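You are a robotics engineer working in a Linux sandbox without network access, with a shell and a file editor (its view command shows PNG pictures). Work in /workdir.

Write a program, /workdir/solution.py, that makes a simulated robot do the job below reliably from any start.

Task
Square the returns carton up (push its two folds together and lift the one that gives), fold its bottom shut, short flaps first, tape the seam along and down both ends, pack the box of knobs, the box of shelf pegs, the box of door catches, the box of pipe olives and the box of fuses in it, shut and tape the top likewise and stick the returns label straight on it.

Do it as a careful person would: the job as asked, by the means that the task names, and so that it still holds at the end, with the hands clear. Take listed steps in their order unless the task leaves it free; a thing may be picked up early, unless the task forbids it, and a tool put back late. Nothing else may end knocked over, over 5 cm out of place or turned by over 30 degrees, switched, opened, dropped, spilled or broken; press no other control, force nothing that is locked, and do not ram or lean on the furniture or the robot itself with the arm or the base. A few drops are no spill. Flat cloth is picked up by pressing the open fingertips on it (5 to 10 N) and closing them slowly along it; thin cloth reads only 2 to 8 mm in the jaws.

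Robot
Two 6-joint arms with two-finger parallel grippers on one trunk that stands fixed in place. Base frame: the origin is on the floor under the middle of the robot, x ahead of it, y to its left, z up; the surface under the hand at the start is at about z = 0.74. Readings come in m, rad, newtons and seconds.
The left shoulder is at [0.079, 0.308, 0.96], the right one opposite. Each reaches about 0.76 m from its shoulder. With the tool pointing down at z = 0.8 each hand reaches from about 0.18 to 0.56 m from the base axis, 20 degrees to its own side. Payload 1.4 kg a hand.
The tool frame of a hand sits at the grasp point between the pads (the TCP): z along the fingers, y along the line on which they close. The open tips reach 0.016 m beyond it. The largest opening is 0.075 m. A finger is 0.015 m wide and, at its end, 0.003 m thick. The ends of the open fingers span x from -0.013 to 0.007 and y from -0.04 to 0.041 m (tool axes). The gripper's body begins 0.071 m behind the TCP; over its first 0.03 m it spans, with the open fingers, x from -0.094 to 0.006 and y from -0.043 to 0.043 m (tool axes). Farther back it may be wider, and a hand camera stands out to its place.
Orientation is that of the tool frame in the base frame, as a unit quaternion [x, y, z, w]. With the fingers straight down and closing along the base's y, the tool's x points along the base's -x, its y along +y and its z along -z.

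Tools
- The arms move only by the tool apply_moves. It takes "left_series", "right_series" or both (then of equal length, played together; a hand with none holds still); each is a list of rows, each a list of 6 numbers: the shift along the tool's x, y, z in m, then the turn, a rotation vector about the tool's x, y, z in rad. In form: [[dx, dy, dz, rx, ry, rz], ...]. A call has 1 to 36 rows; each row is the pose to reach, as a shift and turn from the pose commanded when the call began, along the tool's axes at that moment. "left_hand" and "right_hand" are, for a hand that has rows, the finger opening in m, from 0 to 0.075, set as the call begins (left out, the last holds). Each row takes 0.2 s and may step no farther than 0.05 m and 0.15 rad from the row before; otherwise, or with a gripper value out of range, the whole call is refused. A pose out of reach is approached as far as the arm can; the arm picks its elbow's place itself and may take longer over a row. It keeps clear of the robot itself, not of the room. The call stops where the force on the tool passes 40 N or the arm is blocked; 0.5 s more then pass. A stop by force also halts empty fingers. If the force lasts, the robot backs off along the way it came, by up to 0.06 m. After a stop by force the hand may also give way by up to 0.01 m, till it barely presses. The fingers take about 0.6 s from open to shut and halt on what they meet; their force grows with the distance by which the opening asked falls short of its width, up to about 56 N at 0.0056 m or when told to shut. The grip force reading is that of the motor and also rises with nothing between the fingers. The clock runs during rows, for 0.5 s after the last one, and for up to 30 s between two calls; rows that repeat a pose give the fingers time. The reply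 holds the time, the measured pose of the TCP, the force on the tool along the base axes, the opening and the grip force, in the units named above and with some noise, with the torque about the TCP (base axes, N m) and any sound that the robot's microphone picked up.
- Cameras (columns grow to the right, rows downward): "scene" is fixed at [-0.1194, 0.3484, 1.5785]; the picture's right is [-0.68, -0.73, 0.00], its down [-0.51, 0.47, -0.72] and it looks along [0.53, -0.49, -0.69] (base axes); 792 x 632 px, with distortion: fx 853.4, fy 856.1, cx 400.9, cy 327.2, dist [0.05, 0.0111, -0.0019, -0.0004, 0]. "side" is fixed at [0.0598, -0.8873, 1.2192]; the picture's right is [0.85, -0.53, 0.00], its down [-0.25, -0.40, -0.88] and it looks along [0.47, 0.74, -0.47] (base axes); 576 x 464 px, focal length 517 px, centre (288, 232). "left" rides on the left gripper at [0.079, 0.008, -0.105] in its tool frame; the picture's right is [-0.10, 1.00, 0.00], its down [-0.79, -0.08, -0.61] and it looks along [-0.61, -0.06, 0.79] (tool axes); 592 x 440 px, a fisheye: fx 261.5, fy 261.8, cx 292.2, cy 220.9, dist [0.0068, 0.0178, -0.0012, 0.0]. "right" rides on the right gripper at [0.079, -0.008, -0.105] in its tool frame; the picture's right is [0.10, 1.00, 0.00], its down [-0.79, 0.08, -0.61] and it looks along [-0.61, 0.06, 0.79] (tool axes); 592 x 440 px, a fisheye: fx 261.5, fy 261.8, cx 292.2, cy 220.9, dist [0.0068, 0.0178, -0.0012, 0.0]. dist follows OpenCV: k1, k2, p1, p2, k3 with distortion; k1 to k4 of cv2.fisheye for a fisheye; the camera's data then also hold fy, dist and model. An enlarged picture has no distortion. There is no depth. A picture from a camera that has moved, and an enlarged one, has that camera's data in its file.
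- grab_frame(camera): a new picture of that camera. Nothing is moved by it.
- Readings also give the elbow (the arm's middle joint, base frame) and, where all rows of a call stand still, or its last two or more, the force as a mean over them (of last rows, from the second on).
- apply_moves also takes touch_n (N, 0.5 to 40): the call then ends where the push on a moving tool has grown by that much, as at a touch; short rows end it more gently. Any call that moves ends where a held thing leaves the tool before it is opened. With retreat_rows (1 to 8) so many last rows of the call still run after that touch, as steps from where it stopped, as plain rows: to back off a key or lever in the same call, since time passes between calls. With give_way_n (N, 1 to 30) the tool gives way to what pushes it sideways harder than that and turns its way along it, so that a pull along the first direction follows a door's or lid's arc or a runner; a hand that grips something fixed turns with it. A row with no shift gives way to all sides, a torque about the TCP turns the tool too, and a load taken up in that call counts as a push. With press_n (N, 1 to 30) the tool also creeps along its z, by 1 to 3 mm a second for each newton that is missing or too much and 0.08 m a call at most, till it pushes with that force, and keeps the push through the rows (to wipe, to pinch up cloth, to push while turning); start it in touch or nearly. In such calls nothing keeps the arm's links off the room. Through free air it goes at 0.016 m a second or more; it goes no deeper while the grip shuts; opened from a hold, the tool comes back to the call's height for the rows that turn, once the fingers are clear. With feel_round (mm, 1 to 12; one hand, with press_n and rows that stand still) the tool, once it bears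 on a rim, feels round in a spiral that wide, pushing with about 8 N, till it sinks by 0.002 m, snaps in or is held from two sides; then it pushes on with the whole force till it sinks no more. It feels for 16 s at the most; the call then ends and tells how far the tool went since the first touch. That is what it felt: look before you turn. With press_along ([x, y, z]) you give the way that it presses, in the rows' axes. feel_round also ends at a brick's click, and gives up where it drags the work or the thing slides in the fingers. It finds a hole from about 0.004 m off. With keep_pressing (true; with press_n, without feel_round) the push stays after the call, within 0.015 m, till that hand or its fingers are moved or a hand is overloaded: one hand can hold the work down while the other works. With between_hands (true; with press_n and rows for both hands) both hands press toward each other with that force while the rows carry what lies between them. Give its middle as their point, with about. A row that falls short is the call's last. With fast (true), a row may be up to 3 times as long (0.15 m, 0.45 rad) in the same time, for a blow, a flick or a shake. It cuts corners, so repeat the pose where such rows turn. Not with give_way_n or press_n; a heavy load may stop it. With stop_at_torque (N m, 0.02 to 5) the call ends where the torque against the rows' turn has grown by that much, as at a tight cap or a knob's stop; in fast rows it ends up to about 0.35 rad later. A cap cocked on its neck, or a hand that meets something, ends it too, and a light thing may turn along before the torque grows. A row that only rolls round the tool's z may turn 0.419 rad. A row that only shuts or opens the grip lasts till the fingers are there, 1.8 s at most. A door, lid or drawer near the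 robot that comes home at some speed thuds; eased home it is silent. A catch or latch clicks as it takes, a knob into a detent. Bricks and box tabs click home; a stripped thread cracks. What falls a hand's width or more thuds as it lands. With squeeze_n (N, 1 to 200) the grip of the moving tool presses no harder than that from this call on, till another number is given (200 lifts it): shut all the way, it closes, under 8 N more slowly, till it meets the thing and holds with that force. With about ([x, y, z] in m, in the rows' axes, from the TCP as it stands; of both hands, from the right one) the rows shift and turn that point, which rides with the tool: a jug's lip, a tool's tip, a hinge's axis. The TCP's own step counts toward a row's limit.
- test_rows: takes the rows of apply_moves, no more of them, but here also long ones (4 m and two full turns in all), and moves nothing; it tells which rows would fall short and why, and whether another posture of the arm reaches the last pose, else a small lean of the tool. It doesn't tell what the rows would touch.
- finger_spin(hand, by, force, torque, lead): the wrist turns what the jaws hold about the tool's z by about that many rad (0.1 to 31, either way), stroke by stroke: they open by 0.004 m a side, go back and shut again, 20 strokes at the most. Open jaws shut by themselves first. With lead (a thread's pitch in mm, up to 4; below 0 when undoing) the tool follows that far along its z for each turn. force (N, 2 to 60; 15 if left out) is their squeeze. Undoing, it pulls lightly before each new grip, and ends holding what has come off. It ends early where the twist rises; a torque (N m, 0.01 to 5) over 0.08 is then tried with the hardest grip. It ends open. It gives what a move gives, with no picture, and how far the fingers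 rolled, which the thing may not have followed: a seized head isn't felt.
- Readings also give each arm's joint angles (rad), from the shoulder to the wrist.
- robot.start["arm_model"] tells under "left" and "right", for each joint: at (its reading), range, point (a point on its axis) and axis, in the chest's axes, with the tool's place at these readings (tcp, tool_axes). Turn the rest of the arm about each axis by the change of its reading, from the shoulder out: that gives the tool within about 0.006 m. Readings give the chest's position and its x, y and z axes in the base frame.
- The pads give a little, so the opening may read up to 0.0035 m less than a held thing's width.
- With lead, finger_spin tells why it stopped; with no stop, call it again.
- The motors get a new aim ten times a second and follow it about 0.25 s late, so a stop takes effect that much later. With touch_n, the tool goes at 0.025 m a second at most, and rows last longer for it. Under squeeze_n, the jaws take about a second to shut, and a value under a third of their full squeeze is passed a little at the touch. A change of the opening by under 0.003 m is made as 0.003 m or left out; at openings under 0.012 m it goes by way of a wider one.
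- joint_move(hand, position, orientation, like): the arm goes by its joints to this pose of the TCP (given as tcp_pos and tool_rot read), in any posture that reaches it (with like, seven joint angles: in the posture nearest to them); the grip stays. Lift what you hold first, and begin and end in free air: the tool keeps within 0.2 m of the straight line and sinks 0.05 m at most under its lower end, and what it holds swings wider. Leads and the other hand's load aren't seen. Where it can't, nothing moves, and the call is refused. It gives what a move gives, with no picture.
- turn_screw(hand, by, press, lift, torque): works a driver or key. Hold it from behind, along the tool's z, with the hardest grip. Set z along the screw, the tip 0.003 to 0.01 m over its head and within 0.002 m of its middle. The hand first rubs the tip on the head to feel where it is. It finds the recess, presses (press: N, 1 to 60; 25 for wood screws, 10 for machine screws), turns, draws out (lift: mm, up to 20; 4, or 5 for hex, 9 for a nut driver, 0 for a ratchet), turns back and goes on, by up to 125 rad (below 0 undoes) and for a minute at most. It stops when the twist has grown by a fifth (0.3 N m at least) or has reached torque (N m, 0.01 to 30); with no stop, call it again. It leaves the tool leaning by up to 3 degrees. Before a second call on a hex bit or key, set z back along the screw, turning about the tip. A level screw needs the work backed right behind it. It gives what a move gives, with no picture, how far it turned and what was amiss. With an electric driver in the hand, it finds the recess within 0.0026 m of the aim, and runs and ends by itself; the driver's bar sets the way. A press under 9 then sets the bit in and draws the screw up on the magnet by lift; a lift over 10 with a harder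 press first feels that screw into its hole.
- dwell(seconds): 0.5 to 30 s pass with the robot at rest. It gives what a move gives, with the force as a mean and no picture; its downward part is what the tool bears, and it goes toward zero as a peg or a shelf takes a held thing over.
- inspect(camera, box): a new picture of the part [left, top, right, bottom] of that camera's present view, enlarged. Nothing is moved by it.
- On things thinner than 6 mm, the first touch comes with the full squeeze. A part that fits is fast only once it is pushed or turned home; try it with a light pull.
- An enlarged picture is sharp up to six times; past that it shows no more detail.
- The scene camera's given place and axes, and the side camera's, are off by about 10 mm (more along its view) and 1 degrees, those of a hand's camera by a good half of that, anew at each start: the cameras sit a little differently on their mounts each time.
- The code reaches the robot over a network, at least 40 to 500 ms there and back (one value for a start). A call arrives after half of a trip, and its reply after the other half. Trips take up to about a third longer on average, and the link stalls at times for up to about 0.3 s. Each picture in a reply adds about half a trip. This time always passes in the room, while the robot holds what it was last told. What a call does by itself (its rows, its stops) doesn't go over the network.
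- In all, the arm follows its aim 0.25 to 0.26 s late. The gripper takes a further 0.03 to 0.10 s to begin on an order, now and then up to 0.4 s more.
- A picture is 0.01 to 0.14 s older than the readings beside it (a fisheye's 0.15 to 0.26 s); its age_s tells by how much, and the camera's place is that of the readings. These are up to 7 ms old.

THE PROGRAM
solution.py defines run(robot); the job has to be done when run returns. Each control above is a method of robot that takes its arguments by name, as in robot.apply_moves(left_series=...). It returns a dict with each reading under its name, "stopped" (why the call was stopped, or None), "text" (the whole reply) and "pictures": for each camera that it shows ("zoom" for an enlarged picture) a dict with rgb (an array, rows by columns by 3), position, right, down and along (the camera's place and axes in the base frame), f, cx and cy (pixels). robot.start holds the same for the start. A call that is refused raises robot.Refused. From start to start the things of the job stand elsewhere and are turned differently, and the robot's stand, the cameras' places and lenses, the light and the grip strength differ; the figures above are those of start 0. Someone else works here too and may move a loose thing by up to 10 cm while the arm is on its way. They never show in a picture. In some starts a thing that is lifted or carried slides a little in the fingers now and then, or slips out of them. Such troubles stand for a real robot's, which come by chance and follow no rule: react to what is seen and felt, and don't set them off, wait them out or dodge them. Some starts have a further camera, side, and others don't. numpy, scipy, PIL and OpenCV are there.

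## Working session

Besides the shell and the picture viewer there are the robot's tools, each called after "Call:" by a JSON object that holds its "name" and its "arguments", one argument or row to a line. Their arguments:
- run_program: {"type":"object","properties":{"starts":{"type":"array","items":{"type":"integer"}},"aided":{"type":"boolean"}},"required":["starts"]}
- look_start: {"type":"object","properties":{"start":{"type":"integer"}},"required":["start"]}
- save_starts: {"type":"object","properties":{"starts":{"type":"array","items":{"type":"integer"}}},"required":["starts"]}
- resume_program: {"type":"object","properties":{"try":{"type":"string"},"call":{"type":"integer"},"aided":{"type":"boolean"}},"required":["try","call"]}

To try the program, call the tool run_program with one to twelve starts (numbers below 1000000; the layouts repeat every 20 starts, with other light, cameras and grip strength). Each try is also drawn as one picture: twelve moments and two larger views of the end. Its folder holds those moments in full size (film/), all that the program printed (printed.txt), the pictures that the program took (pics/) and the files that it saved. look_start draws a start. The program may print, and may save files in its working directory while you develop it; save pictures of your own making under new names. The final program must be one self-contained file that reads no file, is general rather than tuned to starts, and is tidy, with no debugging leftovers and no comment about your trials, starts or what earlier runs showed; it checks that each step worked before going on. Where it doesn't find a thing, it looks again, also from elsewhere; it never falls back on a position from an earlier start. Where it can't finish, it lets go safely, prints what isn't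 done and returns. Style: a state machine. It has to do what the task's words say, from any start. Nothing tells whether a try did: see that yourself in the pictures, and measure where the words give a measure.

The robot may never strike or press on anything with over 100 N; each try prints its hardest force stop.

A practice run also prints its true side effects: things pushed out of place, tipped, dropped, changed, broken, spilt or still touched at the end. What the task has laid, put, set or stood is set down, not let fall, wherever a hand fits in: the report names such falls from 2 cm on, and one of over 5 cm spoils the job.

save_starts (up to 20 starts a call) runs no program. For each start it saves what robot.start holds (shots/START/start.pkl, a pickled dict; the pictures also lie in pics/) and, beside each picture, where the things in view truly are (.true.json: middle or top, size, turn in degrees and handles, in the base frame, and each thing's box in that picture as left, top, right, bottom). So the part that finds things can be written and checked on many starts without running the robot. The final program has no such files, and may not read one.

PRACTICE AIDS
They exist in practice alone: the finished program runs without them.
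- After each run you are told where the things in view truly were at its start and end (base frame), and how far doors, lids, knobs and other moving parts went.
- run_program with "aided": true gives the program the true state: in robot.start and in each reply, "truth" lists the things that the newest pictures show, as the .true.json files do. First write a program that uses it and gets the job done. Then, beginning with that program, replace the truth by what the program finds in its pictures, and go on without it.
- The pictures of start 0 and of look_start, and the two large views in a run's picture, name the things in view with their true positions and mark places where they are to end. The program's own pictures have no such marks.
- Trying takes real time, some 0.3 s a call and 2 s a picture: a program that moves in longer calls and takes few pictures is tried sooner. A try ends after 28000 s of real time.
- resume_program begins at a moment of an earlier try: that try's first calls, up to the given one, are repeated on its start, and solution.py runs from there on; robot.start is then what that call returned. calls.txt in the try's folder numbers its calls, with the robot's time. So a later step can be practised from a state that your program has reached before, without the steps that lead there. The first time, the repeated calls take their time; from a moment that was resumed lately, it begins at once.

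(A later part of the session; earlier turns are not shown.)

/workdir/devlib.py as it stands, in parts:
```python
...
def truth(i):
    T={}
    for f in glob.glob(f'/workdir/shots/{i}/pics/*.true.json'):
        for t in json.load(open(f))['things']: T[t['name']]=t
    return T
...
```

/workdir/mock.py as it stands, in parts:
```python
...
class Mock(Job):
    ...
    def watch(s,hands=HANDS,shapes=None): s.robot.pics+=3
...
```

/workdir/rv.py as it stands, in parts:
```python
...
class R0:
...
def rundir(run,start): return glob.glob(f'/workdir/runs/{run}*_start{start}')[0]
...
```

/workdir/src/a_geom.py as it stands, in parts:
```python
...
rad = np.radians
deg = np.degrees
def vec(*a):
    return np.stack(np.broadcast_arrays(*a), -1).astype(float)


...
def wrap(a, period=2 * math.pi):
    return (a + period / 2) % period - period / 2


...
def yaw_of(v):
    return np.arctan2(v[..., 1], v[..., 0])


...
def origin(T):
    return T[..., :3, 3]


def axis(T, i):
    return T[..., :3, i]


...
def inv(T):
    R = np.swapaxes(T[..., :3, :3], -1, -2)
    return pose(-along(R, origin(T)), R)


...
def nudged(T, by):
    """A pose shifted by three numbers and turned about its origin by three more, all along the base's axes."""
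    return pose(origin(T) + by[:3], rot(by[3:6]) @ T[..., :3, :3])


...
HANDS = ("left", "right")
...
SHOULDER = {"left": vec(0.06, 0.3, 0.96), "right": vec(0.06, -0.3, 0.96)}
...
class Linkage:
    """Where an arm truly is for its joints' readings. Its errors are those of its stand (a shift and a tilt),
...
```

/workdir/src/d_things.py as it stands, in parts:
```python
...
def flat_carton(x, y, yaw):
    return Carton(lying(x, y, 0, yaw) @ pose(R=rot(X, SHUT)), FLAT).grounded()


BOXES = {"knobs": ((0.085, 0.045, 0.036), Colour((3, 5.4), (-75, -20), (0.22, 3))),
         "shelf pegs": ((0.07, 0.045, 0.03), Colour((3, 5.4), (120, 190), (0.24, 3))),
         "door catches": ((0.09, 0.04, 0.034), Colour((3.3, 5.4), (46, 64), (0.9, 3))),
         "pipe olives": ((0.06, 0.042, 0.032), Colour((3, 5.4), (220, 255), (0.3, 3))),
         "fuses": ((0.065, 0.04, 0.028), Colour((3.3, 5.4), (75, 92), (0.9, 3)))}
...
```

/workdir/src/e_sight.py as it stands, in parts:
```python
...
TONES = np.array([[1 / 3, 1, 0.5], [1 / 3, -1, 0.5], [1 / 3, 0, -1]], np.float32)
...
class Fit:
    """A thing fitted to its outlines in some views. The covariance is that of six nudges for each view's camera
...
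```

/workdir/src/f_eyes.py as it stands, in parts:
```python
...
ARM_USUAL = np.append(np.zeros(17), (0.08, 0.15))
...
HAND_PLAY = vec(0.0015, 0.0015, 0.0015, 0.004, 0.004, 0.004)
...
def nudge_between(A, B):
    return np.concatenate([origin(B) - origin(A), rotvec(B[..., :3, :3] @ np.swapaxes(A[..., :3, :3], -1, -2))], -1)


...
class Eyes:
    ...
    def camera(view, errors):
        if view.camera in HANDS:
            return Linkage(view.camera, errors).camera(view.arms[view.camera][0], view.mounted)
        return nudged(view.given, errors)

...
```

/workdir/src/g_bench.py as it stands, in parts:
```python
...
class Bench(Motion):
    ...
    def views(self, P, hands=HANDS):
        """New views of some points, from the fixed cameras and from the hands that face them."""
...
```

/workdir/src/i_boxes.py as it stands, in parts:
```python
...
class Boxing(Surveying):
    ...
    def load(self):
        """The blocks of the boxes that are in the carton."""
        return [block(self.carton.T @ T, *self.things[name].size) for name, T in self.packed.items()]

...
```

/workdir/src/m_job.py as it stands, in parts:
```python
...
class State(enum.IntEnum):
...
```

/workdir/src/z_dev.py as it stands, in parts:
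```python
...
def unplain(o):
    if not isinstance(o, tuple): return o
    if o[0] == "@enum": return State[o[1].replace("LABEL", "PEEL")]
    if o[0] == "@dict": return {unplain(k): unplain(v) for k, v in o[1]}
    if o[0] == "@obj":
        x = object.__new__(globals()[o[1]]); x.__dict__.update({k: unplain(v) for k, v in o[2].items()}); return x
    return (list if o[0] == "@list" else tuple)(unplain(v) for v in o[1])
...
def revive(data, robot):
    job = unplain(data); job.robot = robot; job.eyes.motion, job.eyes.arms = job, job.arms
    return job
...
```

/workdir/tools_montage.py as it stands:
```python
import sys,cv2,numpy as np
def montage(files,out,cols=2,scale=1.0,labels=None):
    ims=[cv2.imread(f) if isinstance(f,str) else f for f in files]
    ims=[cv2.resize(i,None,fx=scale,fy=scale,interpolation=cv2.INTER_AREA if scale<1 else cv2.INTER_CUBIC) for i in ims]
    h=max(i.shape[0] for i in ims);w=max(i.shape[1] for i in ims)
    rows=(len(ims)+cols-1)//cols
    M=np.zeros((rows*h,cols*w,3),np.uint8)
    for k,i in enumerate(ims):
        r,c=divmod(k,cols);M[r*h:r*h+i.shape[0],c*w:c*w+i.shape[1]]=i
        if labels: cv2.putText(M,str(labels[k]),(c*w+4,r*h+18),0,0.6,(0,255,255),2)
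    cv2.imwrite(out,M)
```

```bash
cd /workdir && cat > tmp/q2.py <<'E'
from rv import *
from scipy.optimize import least_squares
data={}
for run,st,true in (('059',9,(0.443,-0.173,-94)),('059',36,(0.515,-0.216,-103)),('058',13,None),('058',27,None)):
    D={h:[] for h in HANDS}
    for f in sorted(glob.glob(rundir(run,st)+'/see/*learn.pkl')+glob.glob(rundir(run,st)+'/see/*watch.pkl')):
        d=pickle.load(open(f,'rb'));job=revive(d['job'],R0());views=unplain(d['views']);thing=unplain(d['fit'])
        if job.state>State.CLEAR or not any(v.camera in HANDS for v in views): continue
        if 'watch' in f: continue
        for v,im in zip(views,d['images']):
            v.rgb=cv2.imdecode(im,1);v.tone=np.log(cv2.GaussianBlur(v.rgb.astype(np.float32),(0,0),0.7)+8)@TONES
        fit=job.eyes.fit(views,starts=(40,10,1))
        if fit.share<0.85: continue
        v=views[0];v.T=fit.cameras[0]
        c=flat_carton(*origin(fit.thing.T)[:2],yaw_of(axis(fit.thing.T,0)))
        f2=Fit([v],c,np.diag(np.r_[[.01]*3,[.03]*3,[1e-5]*15]**2),starts=(8,1))
        D[v.camera].append((v.arms[v.camera][0],v.mounted,c.T,f2.cameras[0],f2.information[:6,:6]))
    data[st]=D;print(st,{h:len(x) for h,x in D.items()})
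pickle.dump(data,open('tmp/cal2.pkl','wb'))
E
./py tmp/q2.py; cat > tmp/q3.py <<'E'
from rv import *
from scipy.optimize import least_squares
data=pickle.load(open('tmp/cal2.pkl','rb'))
for st,D in data.items():
  for name,base,big in (('base',0.02,1),('joints',0.002,4),('both',0.02,4)):
    sig=np.concatenate([[base]*3,[0.015 if base>.01 else 0.003]*2,rad([big,big,big,4,2,4]),[0.006]*3,[0.01]*3,[0.035,0.06]])
    C0=D['right'][-1][2]
    def res(x):
        out=[x[:19]/sig,x[19:38]/sig];C=nudged(C0,vec(x[38],x[39],0,0,0,x[40]))
        for i,h in enumerate(HANDS):
            L=Linkage(h,ARM_USUAL+x[19*i:19*i+19])
            for Q,m,c,cam,I in D[h]:
                W=np.linalg.cholesky(np.linalg.inv(np.linalg.inv(I+1e-3*np.eye(6))+np.diag((0.6*HAND_PLAY)**2))).T
                out.append(W@nudge_between(C@inv(c)@cam,L.camera(Q,m)))
        return np.concatenate(out+[x[38:]/0.05])
    r=least_squares(res,np.zeros(41),x_scale=0.01)
    ev=2*r.cost+np.linalg.slogdet(r.jac.T@r.jac)[1]+2*2*np.log(sig).sum()
    print(st,name,'chi2 %.0f ev %.0f'%(2*r.cost,ev),' '.join(str((1000*r.x[k:k+3]).round())+str(deg(r.x[k+3:k+11]).round(1)) for k in (0,19)),(1000*r.x[38:40]).round())
E
./py tmp/q3.py
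```

```text
9 {'left': 10, 'right': 21}
36 {'left': 6, 'right': 6}
13 {'left': 5, 'right': 6}
27 {'left': 6, 'right': 6}
9 base chi2 108 ev 295 [ 8. -1. -2.][-0.5 -0.6  0.   0.3  0.1 -1.1 -2.2  1.5] [-8.  0.  3.][ 0.3 -1.1  0.2 -0.1  0.2 -6.1 -1.1 -3.3] [-2.  4.]
9 joints chi2 134 ev 314 [ 0. -0.  0.][-0.1 -0.1  1.6 -0.1  0.1 -0.9 -2.1  1.6] [-0.  0.  2.][ 0.3 -0.4  1.7 -0.7 -0.  -5.7 -1.4 -3.2] [ 4. 14.]
9 both chi2 108 ev 308 [ 5. -1. -1.][-0.6 -0.6  0.5  0.5  0.1 -1.1 -2.2  1.5] [-5. -0.  3.][ 0.4 -1.1  0.8 -0.1  0.2 -6.1 -1.1 -3.3] [0. 7.]
36 base chi2 42 ev 196 [11.  0. -7.][-0.3 -0.6 -0.2 -0.3  0.3  1.8  0.6 -0.2] [-12.   0.   3.][ 0.4 -1.1  0.2  0.8 -0.1 -1.2  0.6 -2.3] [ 4. -1.]
36 joints chi2 54 ev 205 [ 0. -0.  0.][-0.  -0.1  1.9 -1.   1.9  0.5  0.6 -0.1] [-0.  0.  1.][ 0.1 -0.2  2.3  0.1 -0.2 -0.7  0.2 -2.2] [13. 15.]
36 both chi2 39 ev 204 [11. -2. -3.][-0.3 -0.6  0.1 -0.7  2.   0.5  0.6 -0.2] [-12.   2.   3.][ 0.3 -1.3  0.5  1.6 -1.  -0.7  0.7 -2.3] [5. 1.]
13 base chi2 27 ev 185 [-15.   3.   1.][-0.1 -0.3  0.  -0.  -0.2 -2.   1.6 -1.2] [15. -3. -1.][ 0.9 -0.3 -0.3 -0.2  1.   5.8 -0.1  2.3] [-2. -1.]
13 joints chi2 34 ev 188 [-0.  1. -0.][-0.  -0.  -3.  -1.1  1.1 -2.4  1.5 -0.9] [ 0. -1.  0.][ 0.2 -0.1 -3.6 -0.2  3.3  4.  -0.5  2.1] [-20. -14.]
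13 both chi2 24 ev 192 [-12.   5.  -0.][-0.1 -0.3 -0.9  0.  -0.9 -1.4  1.6 -1.2] [13. -4.  2.][ 0.8 -0.2 -1.2 -0.5  2.8  4.3 -0.3  2.2] [-7. -5.]
27 base chi2 20 ev 178 [2. 1. 2.][-0.3 -0.6  0.1  0.3  0.2  1.  -1.5 -1.6] [-2. -0. -0.][ 0.3 -1.3 -0.   0.3  0.1 -0.  -0.8 -0.6] [-1. -2.]
27 joints chi2 37 ev 192 [0. 0. 0.][-0.  -0.1  0.4 -0.7  0.4  1.4 -1.5 -1.5] [-0. -0.  1.][ 0.1 -0.3  0.2 -0.3  0.8 -0.4 -1.2 -0.7] [-2.  0.]
27 both chi2 19 ev 189 [1. 1. 5.][-0.4 -0.6  0.2  0.6  0.5  0.5 -1.5 -1.6] [-1. -1.  1.][ 0.2 -1.3  0.1  0.4  0.3 -0.3 -0.8 -0.6] [-0. -2.]
```

```bash
cd /workdir && cat > tmp/q1.py <<'E'
from rv import *
import devlib as D
out=[]
for i in range(20):
    T=D.truth(i)
    for n in BOXES:
        t=T['box of '+n];p=np.array(t['centre'])
        d={h:np.hypot(*(p-SHOULDER[h])[:2]) for h in HANDS};h=min(d,key=d.get)
        a={h:wrap(deg(yaw_of(p-SHOULDER[h]))-t['yaw'],180) for h in HANDS}
        out.append((round(d[h],3),i,n,p[:2].tolist(),{h[0]:(round(d[h],3),round(a[h])) for h in HANDS}))
for o in sorted(out)[::-1][:14]: print(str(o).replace('np.float64',''))
E
./py tmp/q1.py; sed -n 1,12p mock.py >/dev/null
```

```text
((0.709), 6, 'pipe olives', [0.744, -0.113], {'l': ((0.799), 35), 'r': ((0.709), 81)})
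((0.699), 9, 'pipe olives', [0.707, -0.035], {'l': ((0.729), 59), 'r': ((0.699), -72)})
((0.688), 14, 'fuses', [0.723, -0.115], {'l': ((0.782), 62), 'r': ((0.688), -70)})
((0.666), 19, 'pipe olives', [0.671, -0.034], {'l': ((0.696), -62), 'r': ((0.666), -9)})
((0.666), 17, 'fuses', [0.666, 0.023], {'l': ((0.666), -4), 'r': ((0.687), 49)})
((0.665), 12, 'fuses', [0.711, -0.164], {'l': ((0.799), 65), 'r': ((0.665), -68)})
((0.657), 2, 'fuses', [0.649, -0.008], {'l': ((0.665), 17), 'r': ((0.657), 71)})
((0.655), 18, 'fuses', [0.66, -0.037], {'l': ((0.688), 4), 'r': ((0.655), 57)})
((0.655), 1, 'fuses', [0.682, -0.095], {'l': ((0.737), -17), 'r': ((0.655), 33)})
((0.642), 5, 'pipe olives', [0.635, -0.014], {'l': ((0.655), 21), 'r': ((0.642), 76)})
((0.62), 7, 'fuses', [0.621, -0.036], {'l': ((0.654), 61), 'r': ((0.62), -63)})
((0.619), 9, 'fuses', [0.623, 0.043], {'l': ((0.619), -35), 'r': ((0.659), 21)})
((0.604), 13, 'fuses', [0.616, 0.065], {'l': ((0.604), -56), 'r': ((0.665), 0)})
((0.604), 10, 'fuses', [0.608, -0.047], {'l': ((0.649), -55), 'r': ((0.604), 2)})
```

```bash
cd /workdir && wc -l src/*.py && cat src/a_geom.py src/b_room.py
```

```text
   303 src/a_geom.py
   114 src/b_room.py
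   284 src/c_motion.py
   261 src/d_things.py
   252 src/e_sight.py
   188 src/f_eyes.py
   292 src/g_bench.py
   124 src/h_survey.py
   212 src/i_boxes.py
   472 src/j_carton.py
   291 src/k_tape.py
   121 src/l_label.py
   128 src/m_job.py
    79 src/z_dev.py
  3121 total
"""Makes up the returns carton, packs it, tapes it shut and labels it.

The job is a state machine (class Job, at the end). Each state looks, acts and checks its result.
"""
import enum
import math
import pickle, re, os, glob, time  # DEV

import cv2
import numpy as np
from scipy import ndimage
from scipy.spatial.transform import Rotation


class Trouble(Exception):
    """A step did not work."""


def note(*a):  # DEV
    with open("trace.txt", "a") as f:  # DEV
        print(*a, file=f)  # DEV


# ----------------------------------------------------------------------------
# Geometry. A pose is a 4x4 matrix in the base frame. Most functions also take arrays of their arguments.
# ----------------------------------------------------------------------------
X, Y, Z = np.eye(3)
NOWHERE = np.zeros(3)
rad = np.radians
deg = np.degrees


def vec(*a):
    return np.stack(np.broadcast_arrays(*a), -1).astype(float)


def times(s, v):
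    """Vectors v scaled by numbers s."""
    return np.asarray(s, float)[..., None] * v


def norm(v):
    return np.linalg.norm(v, axis=-1)


def unit(v):
    return times(1 / (norm(v) + 1e-12), v)


def dot(a, b):
    return np.sum(np.multiply(a, b), -1)


def wrap(a, period=2 * math.pi):
    return (a + period / 2) % period - period / 2


def heading(yaw):
    return vec(np.cos(yaw), np.sin(yaw), 0)


def yaw_of(v):
    return np.arctan2(v[..., 1], v[..., 0])


def choices(*options):
    """Every combination of some lists of numbers, as one column for each list."""
    return [column.reshape(-1, 1) for column in np.meshgrid(*options, indexing="ij")]


def rot(axis, angle=1.0):
    """The rotation matrix of the rotation vector axis * angle."""
    v = times(angle, np.asarray(axis, float))
    return Rotation.from_rotvec(v.reshape(-1, 3)).as_matrix().reshape(*v.shape, 3)


def rotvec(R):
    return Rotation.from_matrix(R.reshape(-1, 3, 3)).as_rotvec().reshape(R.shape[:-1])


def columns(*vectors):
    return np.stack(np.broadcast_arrays(*vectors), -1)


def pose(p=NOWHERE, R=np.eye(3)):
    p = np.asarray(p, float)
    T = np.zeros(np.broadcast_shapes(p.shape[:-1], R.shape[:-2]) + (4, 4))
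    T[..., :3, :3], T[..., :3, 3], T[..., 3, 3] = R, p, 1
    return T


def origin(T):
    return T[..., :3, 3]


def axis(T, i):
    return T[..., :3, i]


def along(T, v):
    """Directions given in the frame T, in T's parent frame."""
    return (T[..., :3, :3] @ np.asarray(v, float)[..., None])[..., 0]


def at(T, p):
    """Points given in the frame T, in T's parent frame."""
    return along(T, p) + origin(T)


def all_at(T, P):
    """A list of points, for each of some frames."""
    return origin(T)[..., None, :] + P @ np.swapaxes(T[..., :3, :3], -1, -2)


def inv(T):
    R = np.swapaxes(T[..., :3, :3], -1, -2)
    return pose(-along(R, origin(T)), R)


def lying(x, y, z, yaw):
    return pose(vec(x, y, z), rot(Z, yaw))


def level(T, z):
    """A pose set level at some height, with the heading of its x."""
    return lying(*origin(T)[:2], z, yaw_of(axis(T, 0)))


def shifted(T, d):
    return pose(origin(T) + d, T[..., :3, :3])


def raised(T, height):
    return shifted(T, times(height, Z))


def backed(T, by):
    """A tool drawn back along its fingers."""
    return shifted(T, -times(by, axis(T, 2)))


def nudged(T, by):
    """A pose shifted by three numbers and turned about its origin by three more, all along the base's axes."""
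    return pose(origin(T) + by[:3], rot(by[3:6]) @ T[..., :3, :3])


def between(A, B, s):
    turn = rotvec((inv(A) @ B)[..., :3, :3])
    return pose(origin(A) + times(s, origin(B) - origin(A)), A[..., :3, :3] @ rot(turn, s))


def gap(A, B):
    """Distance and angle between poses."""
    c = (np.sum(A[..., :3, :3] * B[..., :3, :3], (-1, -2)) - 1) / 2
    return norm(origin(A) - origin(B)), np.arccos(np.clip(c, -1, 1))


def chained(*poses):
    """Poses and rows of poses, as one row. With columns of choices, one row for each choice."""
    poses = [T if T.ndim > 2 else T[None] for T in poses]
    lead = np.broadcast_shapes(*(T.shape[:-3] for T in poses))
    return np.concatenate([np.broadcast_to(T, lead + T.shape[-3:]) for T in poses], -3)


def axes(z, x=None, y=None):
    """Tool axes with the fingers along z and x (or y) as near as can be to the one given."""
    z = unit(z)
    y = unit(np.cross(z, np.cross(y, z) if x is None else x))
    return columns(np.cross(y, z), y, z)


def aimed(yaw, lean, roll=0.0):
    """Tool axes that point down, lean out toward yaw and are rolled about the fingers."""
    return rot(Z, yaw) @ rot(Y, math.pi - lean) @ rot(Z, roll)


# ----------------------------------------------------------------------------
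# The arms' kinematics. Joints: yaw, shoulder, elbow, wrist pitch, wrist yaw, roll,
# counted alike for both arms.
# ----------------------------------------------------------------------------
HANDS = ("left", "right")
OTHER = {"left": "right", "right": "left"}
SHOULDER = {"left": vec(0.06, 0.3, 0.96), "right": vec(0.06, -0.3, 0.96)}
SHOULDER_OUT, UPPER_ARM, FOREARM, FOREARM_BEND, WRIST_LINK = 0.02, 0.264, 0.2522, 0.2401, 0.074
WRIST_TO_TCP = vec(0.044, 0, 0.1663)
JOINT_LOW = vec(-2.58, -1.535, 0.34, -1.535, -1.42, -2.059)
JOINT_HIGH = vec(2.58, 2.059, 3.054, 1.535, 1.42, 2.059)
STIFFNESS = vec(80, 80, 80, 10, 10, 10)
FRICTION_LAG = vec(4, 10, 10, 7, 7, 5) / 1000
OPEN = 0.075
TIP = vec(0, 0, 0.016)
HAND_CAMERA = pose((0.079, 0, -0.105), axes(vec(-0.61, 0, 0.79), x=Y))

HAND_BALLS = np.array([(-0.044, 0, -0.166, 0.036), (-0.044, 0, -0.128, 0.034), (-0.044, 0, -0.092, 0.036),
                       (0.085, 0, -0.115, 0.022), (0.05, 0, -0.11, 0.011), (0.02, 0, -0.105, 0.011)]
                      + [(x, y, -0.083, 0.02) for x in (-0.076, -0.012) for y in (-0.026, 0.026)])
FINGER_BALLS = np.repeat([(-0.052, 0.01, -0.056, 0.018), (-0.032, 0.008, -0.036, 0.014), (-0.01, 0.01, -0.052, 0.016),
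                          (-0.008, 0.007, -0.026, 0.012), (-0.006, 0.004, -0.006, 0.009), (-0.003, 0.002, 0.009, 0.007)],
                         2, axis=0)
FOREARM_BALLS = np.array([(0.027, y, 0.051, 0.05) for y in (-0.035, 0.035)]
                         + [(x, 0, 0.06, 0.036) for x in (0.086, 0.12, 0.155, 0.19)] + [(0.245, 0, 0.06, 0.048)])
FORE, BODY, CAMERA, FINGERS, TIPS = (slice(*s) for s in ((6, 13), (15, 25), (18, 21), (25, 37), (31, 37)))
NO_BALLS = np.zeros((0, 4))


def own_weight(Q):
    """The torques that an arm's weight puts on its joints."""
    _, upper, elbow, wrist, sway, _ = np.moveaxis(Q, -1, 0)
    pitch = upper + elbow + wrist
    at_wrist = (0.93 + 0.57 * np.cos(sway)) * np.sin(pitch)
    at_elbow = at_wrist + 5 * np.sin(upper + elbow - FOREARM_BEND)
    return vec(0, at_elbow + 8.3 * np.sin(upper), at_elbow, at_wrist, 0.57 * np.sin(sway) * np.cos(pitch), 0)


class Linkage:
    """Where an arm truly is for its joints' readings. Its errors are those of its stand (a shift and a tilt),
    of its six readings and of its camera's mount (a shift and a turn along the tool's axes), and how much
    its large and its small joints give beyond their motors."""

    def __init__(self, hand, errors=np.zeros(19)):
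        self.base = pose(SHOULDER[hand] + errors[:3], rot((*errors[3:5], 0)))
        self.offset, self.mount, self.give = errors[5:11], errors[11:17], np.repeat(errors[17:], 3)

    def sag(self, Q):
        return self.offset + self.give / STIFFNESS * own_weight(Q)

    def chain(self, Q):
        """A point on each joint's axis, the axes, and the tool's pose."""
        q = np.moveaxis(Q + self.sag(Q), -1, 0)
        B = self.base[:3, :3]
        out, across, up = heading(q[0]) @ B.T, heading(q[0] + math.pi / 2) @ B.T, B[:, 2]

        def link(angle):
            return times(np.sin(angle), out) + times(np.cos(angle), up)

        pitch = q[1] + q[2] + q[3]
        shoulder = origin(self.base) + SHOULDER_OUT * out
        elbow = shoulder + UPPER_ARM * link(q[1])
        wrist = elbow + FOREARM * link(q[1] + q[2] - FOREARM_BEND)
        ahead, under = link(pitch), link(pitch + math.pi / 2)
        centre = wrist + WRIST_LINK * ahead
        z = times(np.cos(q[4]), ahead) - times(np.sin(q[4]), across)
        side = np.cross(z, under)
        x = times(np.cos(q[5]), under) + times(np.sin(q[5]), side)
        R = columns(x, np.cross(z, x), z)
        points = np.stack(np.broadcast_arrays(origin(self.base), shoulder, elbow, wrist, centre, centre), -2)
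        turns = np.stack(np.broadcast_arrays(up, across, across, across, under, z), -2)
        return points, turns, pose(centre + R @ WRIST_TO_TCP, R)

    def forward(self, Q):
        return self.chain(Q)[2]

    def torques(self, Q, wrench):
        """The joints' torques for a force and a torque at the TCP."""
        points, turns, T = self.chain(Q)
        force, torque = wrench[..., None, :3], wrench[..., None, 3:]
        return dot(turns, torque + np.cross(origin(T)[..., None, :] - points, force))

    def inverse(self, T):
        """Elbow-up readings for a tool pose, and how far (rad) they stay from their limits."""
        T = inv(self.base) @ T
        cx, cy, cz = np.moveaxis(at(T, -WRIST_TO_TCP), -1, 0)
        yaw = np.arctan2(cy, cx)
        out = times(np.cos(yaw), T[..., 0, :3]) + times(np.sin(yaw), T[..., 1, :3])
        across = times(np.cos(yaw), T[..., 1, :3]) - times(np.sin(yaw), T[..., 0, :3])
        pitch = (np.arctan2(out[..., 2], T[..., 2, 2]) + 0.5) % (2 * math.pi) - 0.5
        r = np.hypot(cx, cy) - SHOULDER_OUT - WRIST_LINK * np.sin(pitch)
        h = cz - WRIST_LINK * np.cos(pitch)
        cos_bend = (r * r + h * h - UPPER_ARM ** 2 - FOREARM ** 2) / (2 * UPPER_ARM * FOREARM)
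        bend = np.arccos(np.clip(cos_bend, -1, 1))
        upper = np.arctan2(r, h) - np.arctan2(FOREARM * np.sin(bend), UPPER_ARM + FOREARM * np.cos(bend))
        Q = vec(yaw, upper, bend + FOREARM_BEND, pitch - upper - bend - FOREARM_BEND,
                np.arcsin(np.clip(-across[..., 2], -1, 1)), np.arctan2(across[..., 0], across[..., 1]))
        Q = Q - self.sag(Q - self.sag(Q - self.offset))
        spare = np.minimum(Q - JOINT_LOW, JOINT_HIGH - Q)
        spare[..., 2] = np.minimum(spare[..., 2], 4 * (0.995 - cos_bend))
        return Q, spare.min(-1)

    def camera(self, Q, mounted=HAND_CAMERA):
        return self.forward(Q) @ nudged(mounted, self.mount)

    def balls(self, Q, width, held=NO_BALLS):
        """Middles and radii of the balls that stand for the arm and for what it holds."""
        points, turns, T = self.chain(Q)
        shoulder, elbow, wrist, centre = np.moveaxis(points[..., 1:5, :], -2, 0)
        across, under = turns[..., 1, :], turns[..., 4, :]
        line = unit(wrist - elbow)
        forearm = pose(elbow, columns(line, across, np.cross(line, across)) @ rot(Y, FOREARM_BEND))
        fingers = FINGER_BALLS + (0, width / 2, 0, 0)
        fingers[1::2, 1] *= -1
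        tool = np.vstack([HAND_BALLS, fingers, held])
        middles = [np.stack([shoulder + (elbow - shoulder) * s for s in np.linspace(0, 1, 6)], -2),
                   all_at(forearm, FOREARM_BALLS[:, :3]),
                   np.stack([centre - 0.062 * under, 0.35 * wrist + 0.65 * centre - 0.015 * under], -2), all_at(T, tool[:, :3])]
        return np.concatenate(middles, -2), np.concatenate([[0.042] * 5, [0.047], FOREARM_BALLS[:, 3], [0.038, 0.04], tool[:, 3]])


AS_READ = {hand: Linkage(hand) for hand in HANDS}


def tip_at(p, R):
    """The tool's pose with its fingertips at p."""
    return pose(p - R @ TIP, R)


# ----------------------------------------------------------------------------
# Keeping clear. The arms are chains of balls, the things in the room are blocks.
# ----------------------------------------------------------------------------
TABLE = 0.74


def block(T, *size):
    """A block round the origin of T."""
    return T, vec(*size) / 2


def corners(blocks):
    signs = np.hstack(choices(*[(-1, 1)] * 3))
    return np.concatenate([at(T, signs * half) for T, half in blocks])


def spread(blocks):
    """Twenty-five points across the middle of each block."""
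    return np.concatenate([at(T, np.hstack(choices(*[np.linspace(-1, 1, 5)] * 2, [0])) * half) for T, half in blocks])


FIXTURES = {"robot": [block(pose((0.03, 0, 0.6)), 0.265, 0.92, 0.6), block(pose((-0.05, 0, 1.2)), 0.1, 0.1, 1)],
            "table": [block(pose((0.7, 0, TABLE - 0.1)), 1.2, 3, 0.2)]}


def off_blocks(P, blocks):
    """Distance from points to the nearest of some blocks, below zero inside."""
    flat = P.reshape(-1, 3).T
    least = np.full(flat.shape[1], 1.0)
    for T, half in blocks:
        d = np.abs(T[:3, :3].T @ (flat - T[:3, 3:])) - half[:, None]
        out = np.maximum(d, 0)
        least = np.minimum(least, np.sqrt((out * out).sum(0)) + np.minimum(d.max(0), 0))
    return least.reshape(P.shape[:-1])


def off_balls(P, radii, middles, sizes):
    """For each posture, the least gap between two sets of balls."""
    if P.ndim > middles.ndim == 2 and len(P) > 1 and P.size * len(sizes) > 6e6:
        return np.concatenate([off_balls(half, radii, middles, sizes) for half in np.array_split(P, 2)])
    square = dot(P, P)[..., None] + dot(middles, middles)[..., None, :] - 2 * P @ np.swapaxes(middles, -1, -2)
    return (np.sqrt(np.maximum(square, 0)) - radii[:, None] - sizes).min((-1, -2))


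def gaps_of(balls, solid, touched=(), gripped=(), other=None):
    """The least gap of an arm in each posture, to itself, to blocks and to other balls. The fingertips and
    what they hold may meet the blocks that are touched, the whole fingers those that are gripped."""
    P, radii = balls
    first = FORE.start - 3
    least = off_balls(P[..., BODY.start:, :], radii[BODY.start:], P[..., :4, :], radii[:4])
    for blocks, last in ((solid, None), (touched, TIPS.start), (gripped, FINGERS.start)):
        if len(blocks):
            least = np.minimum(least, (off_blocks(P[..., first:last, :], blocks) - radii[first:last]).min(-1))
    if len(radii) > FINGERS.stop:
        held, arm = slice(FINGERS.stop, None), slice(FORE.stop)
        least = np.minimum(least, off_balls(P[..., held, :], radii[held], P[..., arm, :], radii[arm]))
    if other is not None:
        least = np.minimum(least, off_balls(P, radii, *other))
    return least


def joint_line(a, b, step=0.04):
    return np.linspace(a, b, 2 + int(np.abs(b - a).max() / step))


def joint_distance(a, b):
    return norm((a - b) * (1, 1, 0.8, 0.5, 0.4, 0.25))


def route(start, goal, gaps, margin):
    """Postures along a way through joint space that keeps the margin, but for near its two ends; or None."""
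    ends = np.array([start, goal])
    at_ends = np.minimum(gaps(ends) - 0.002, margin)
    rng = np.random.default_rng(0)

    def free(a, b):
        Q = joint_line(a, b)
        need = np.minimum(margin, (at_ends + 0.06 * joint_distance(Q[:, None], ends)).min(1))
        return bool((gaps(Q) >= need).all())

    def branch(tree, i):
        return [] if i < 0 else branch(tree, tree[1][i]) + [tree[0][i]]

    def shortened(way):
        for _ in range(40):
            if len(way) < 3:
                break
            i, j = np.sort(rng.choice(len(way) - 1, 2, replace=False))
            a, b = (way[k] + (way[k + 1] - way[k]) * rng.choice([0, rng.random(), 1]) for k in (i, j))
            if free(a, b):
                way = way[:i + 1] + [a, b] + way[j + 1:]
                way = [q for k, q in enumerate(way) if k == 0 or joint_distance(q, way[k - 1]) > 1e-9]
        return np.concatenate([[start]] + [joint_line(a, b)[1:] for a, b in zip(way, way[1:])])

    if free(start, goal):
        return joint_line(start, goal)
    trees = [([start], [-1]), ([goal], [-1])]
    for turn in range(900):
        grown, other = trees[turn % 2], trees[1 - turn % 2]
        wish = ends[rng.integers(2)] + rng.normal(size=6) * rng.choice([0.15, 0.4, 0.9])
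        wish = np.clip(wish, JOINT_LOW + 0.08, JOINT_HIGH - 0.08)
        i = int(np.argmin(joint_distance(np.array(grown[0]), wish)))
        new = grown[0][i] + (wish - grown[0][i]) * min(1.0, 0.4 / joint_distance(wish, grown[0][i]))
        if not free(grown[0][i], new):
            continue
        grown[0].append(new)
        grown[1].append(i)
        j = int(np.argmin(joint_distance(np.array(other[0]), new)))
        if free(new, other[0][j]):
            way = branch(grown, len(grown[0]) - 1) + branch(other, j)[::-1]
            return shortened(way if turn % 2 == 0 else way[::-1])
    return None
```

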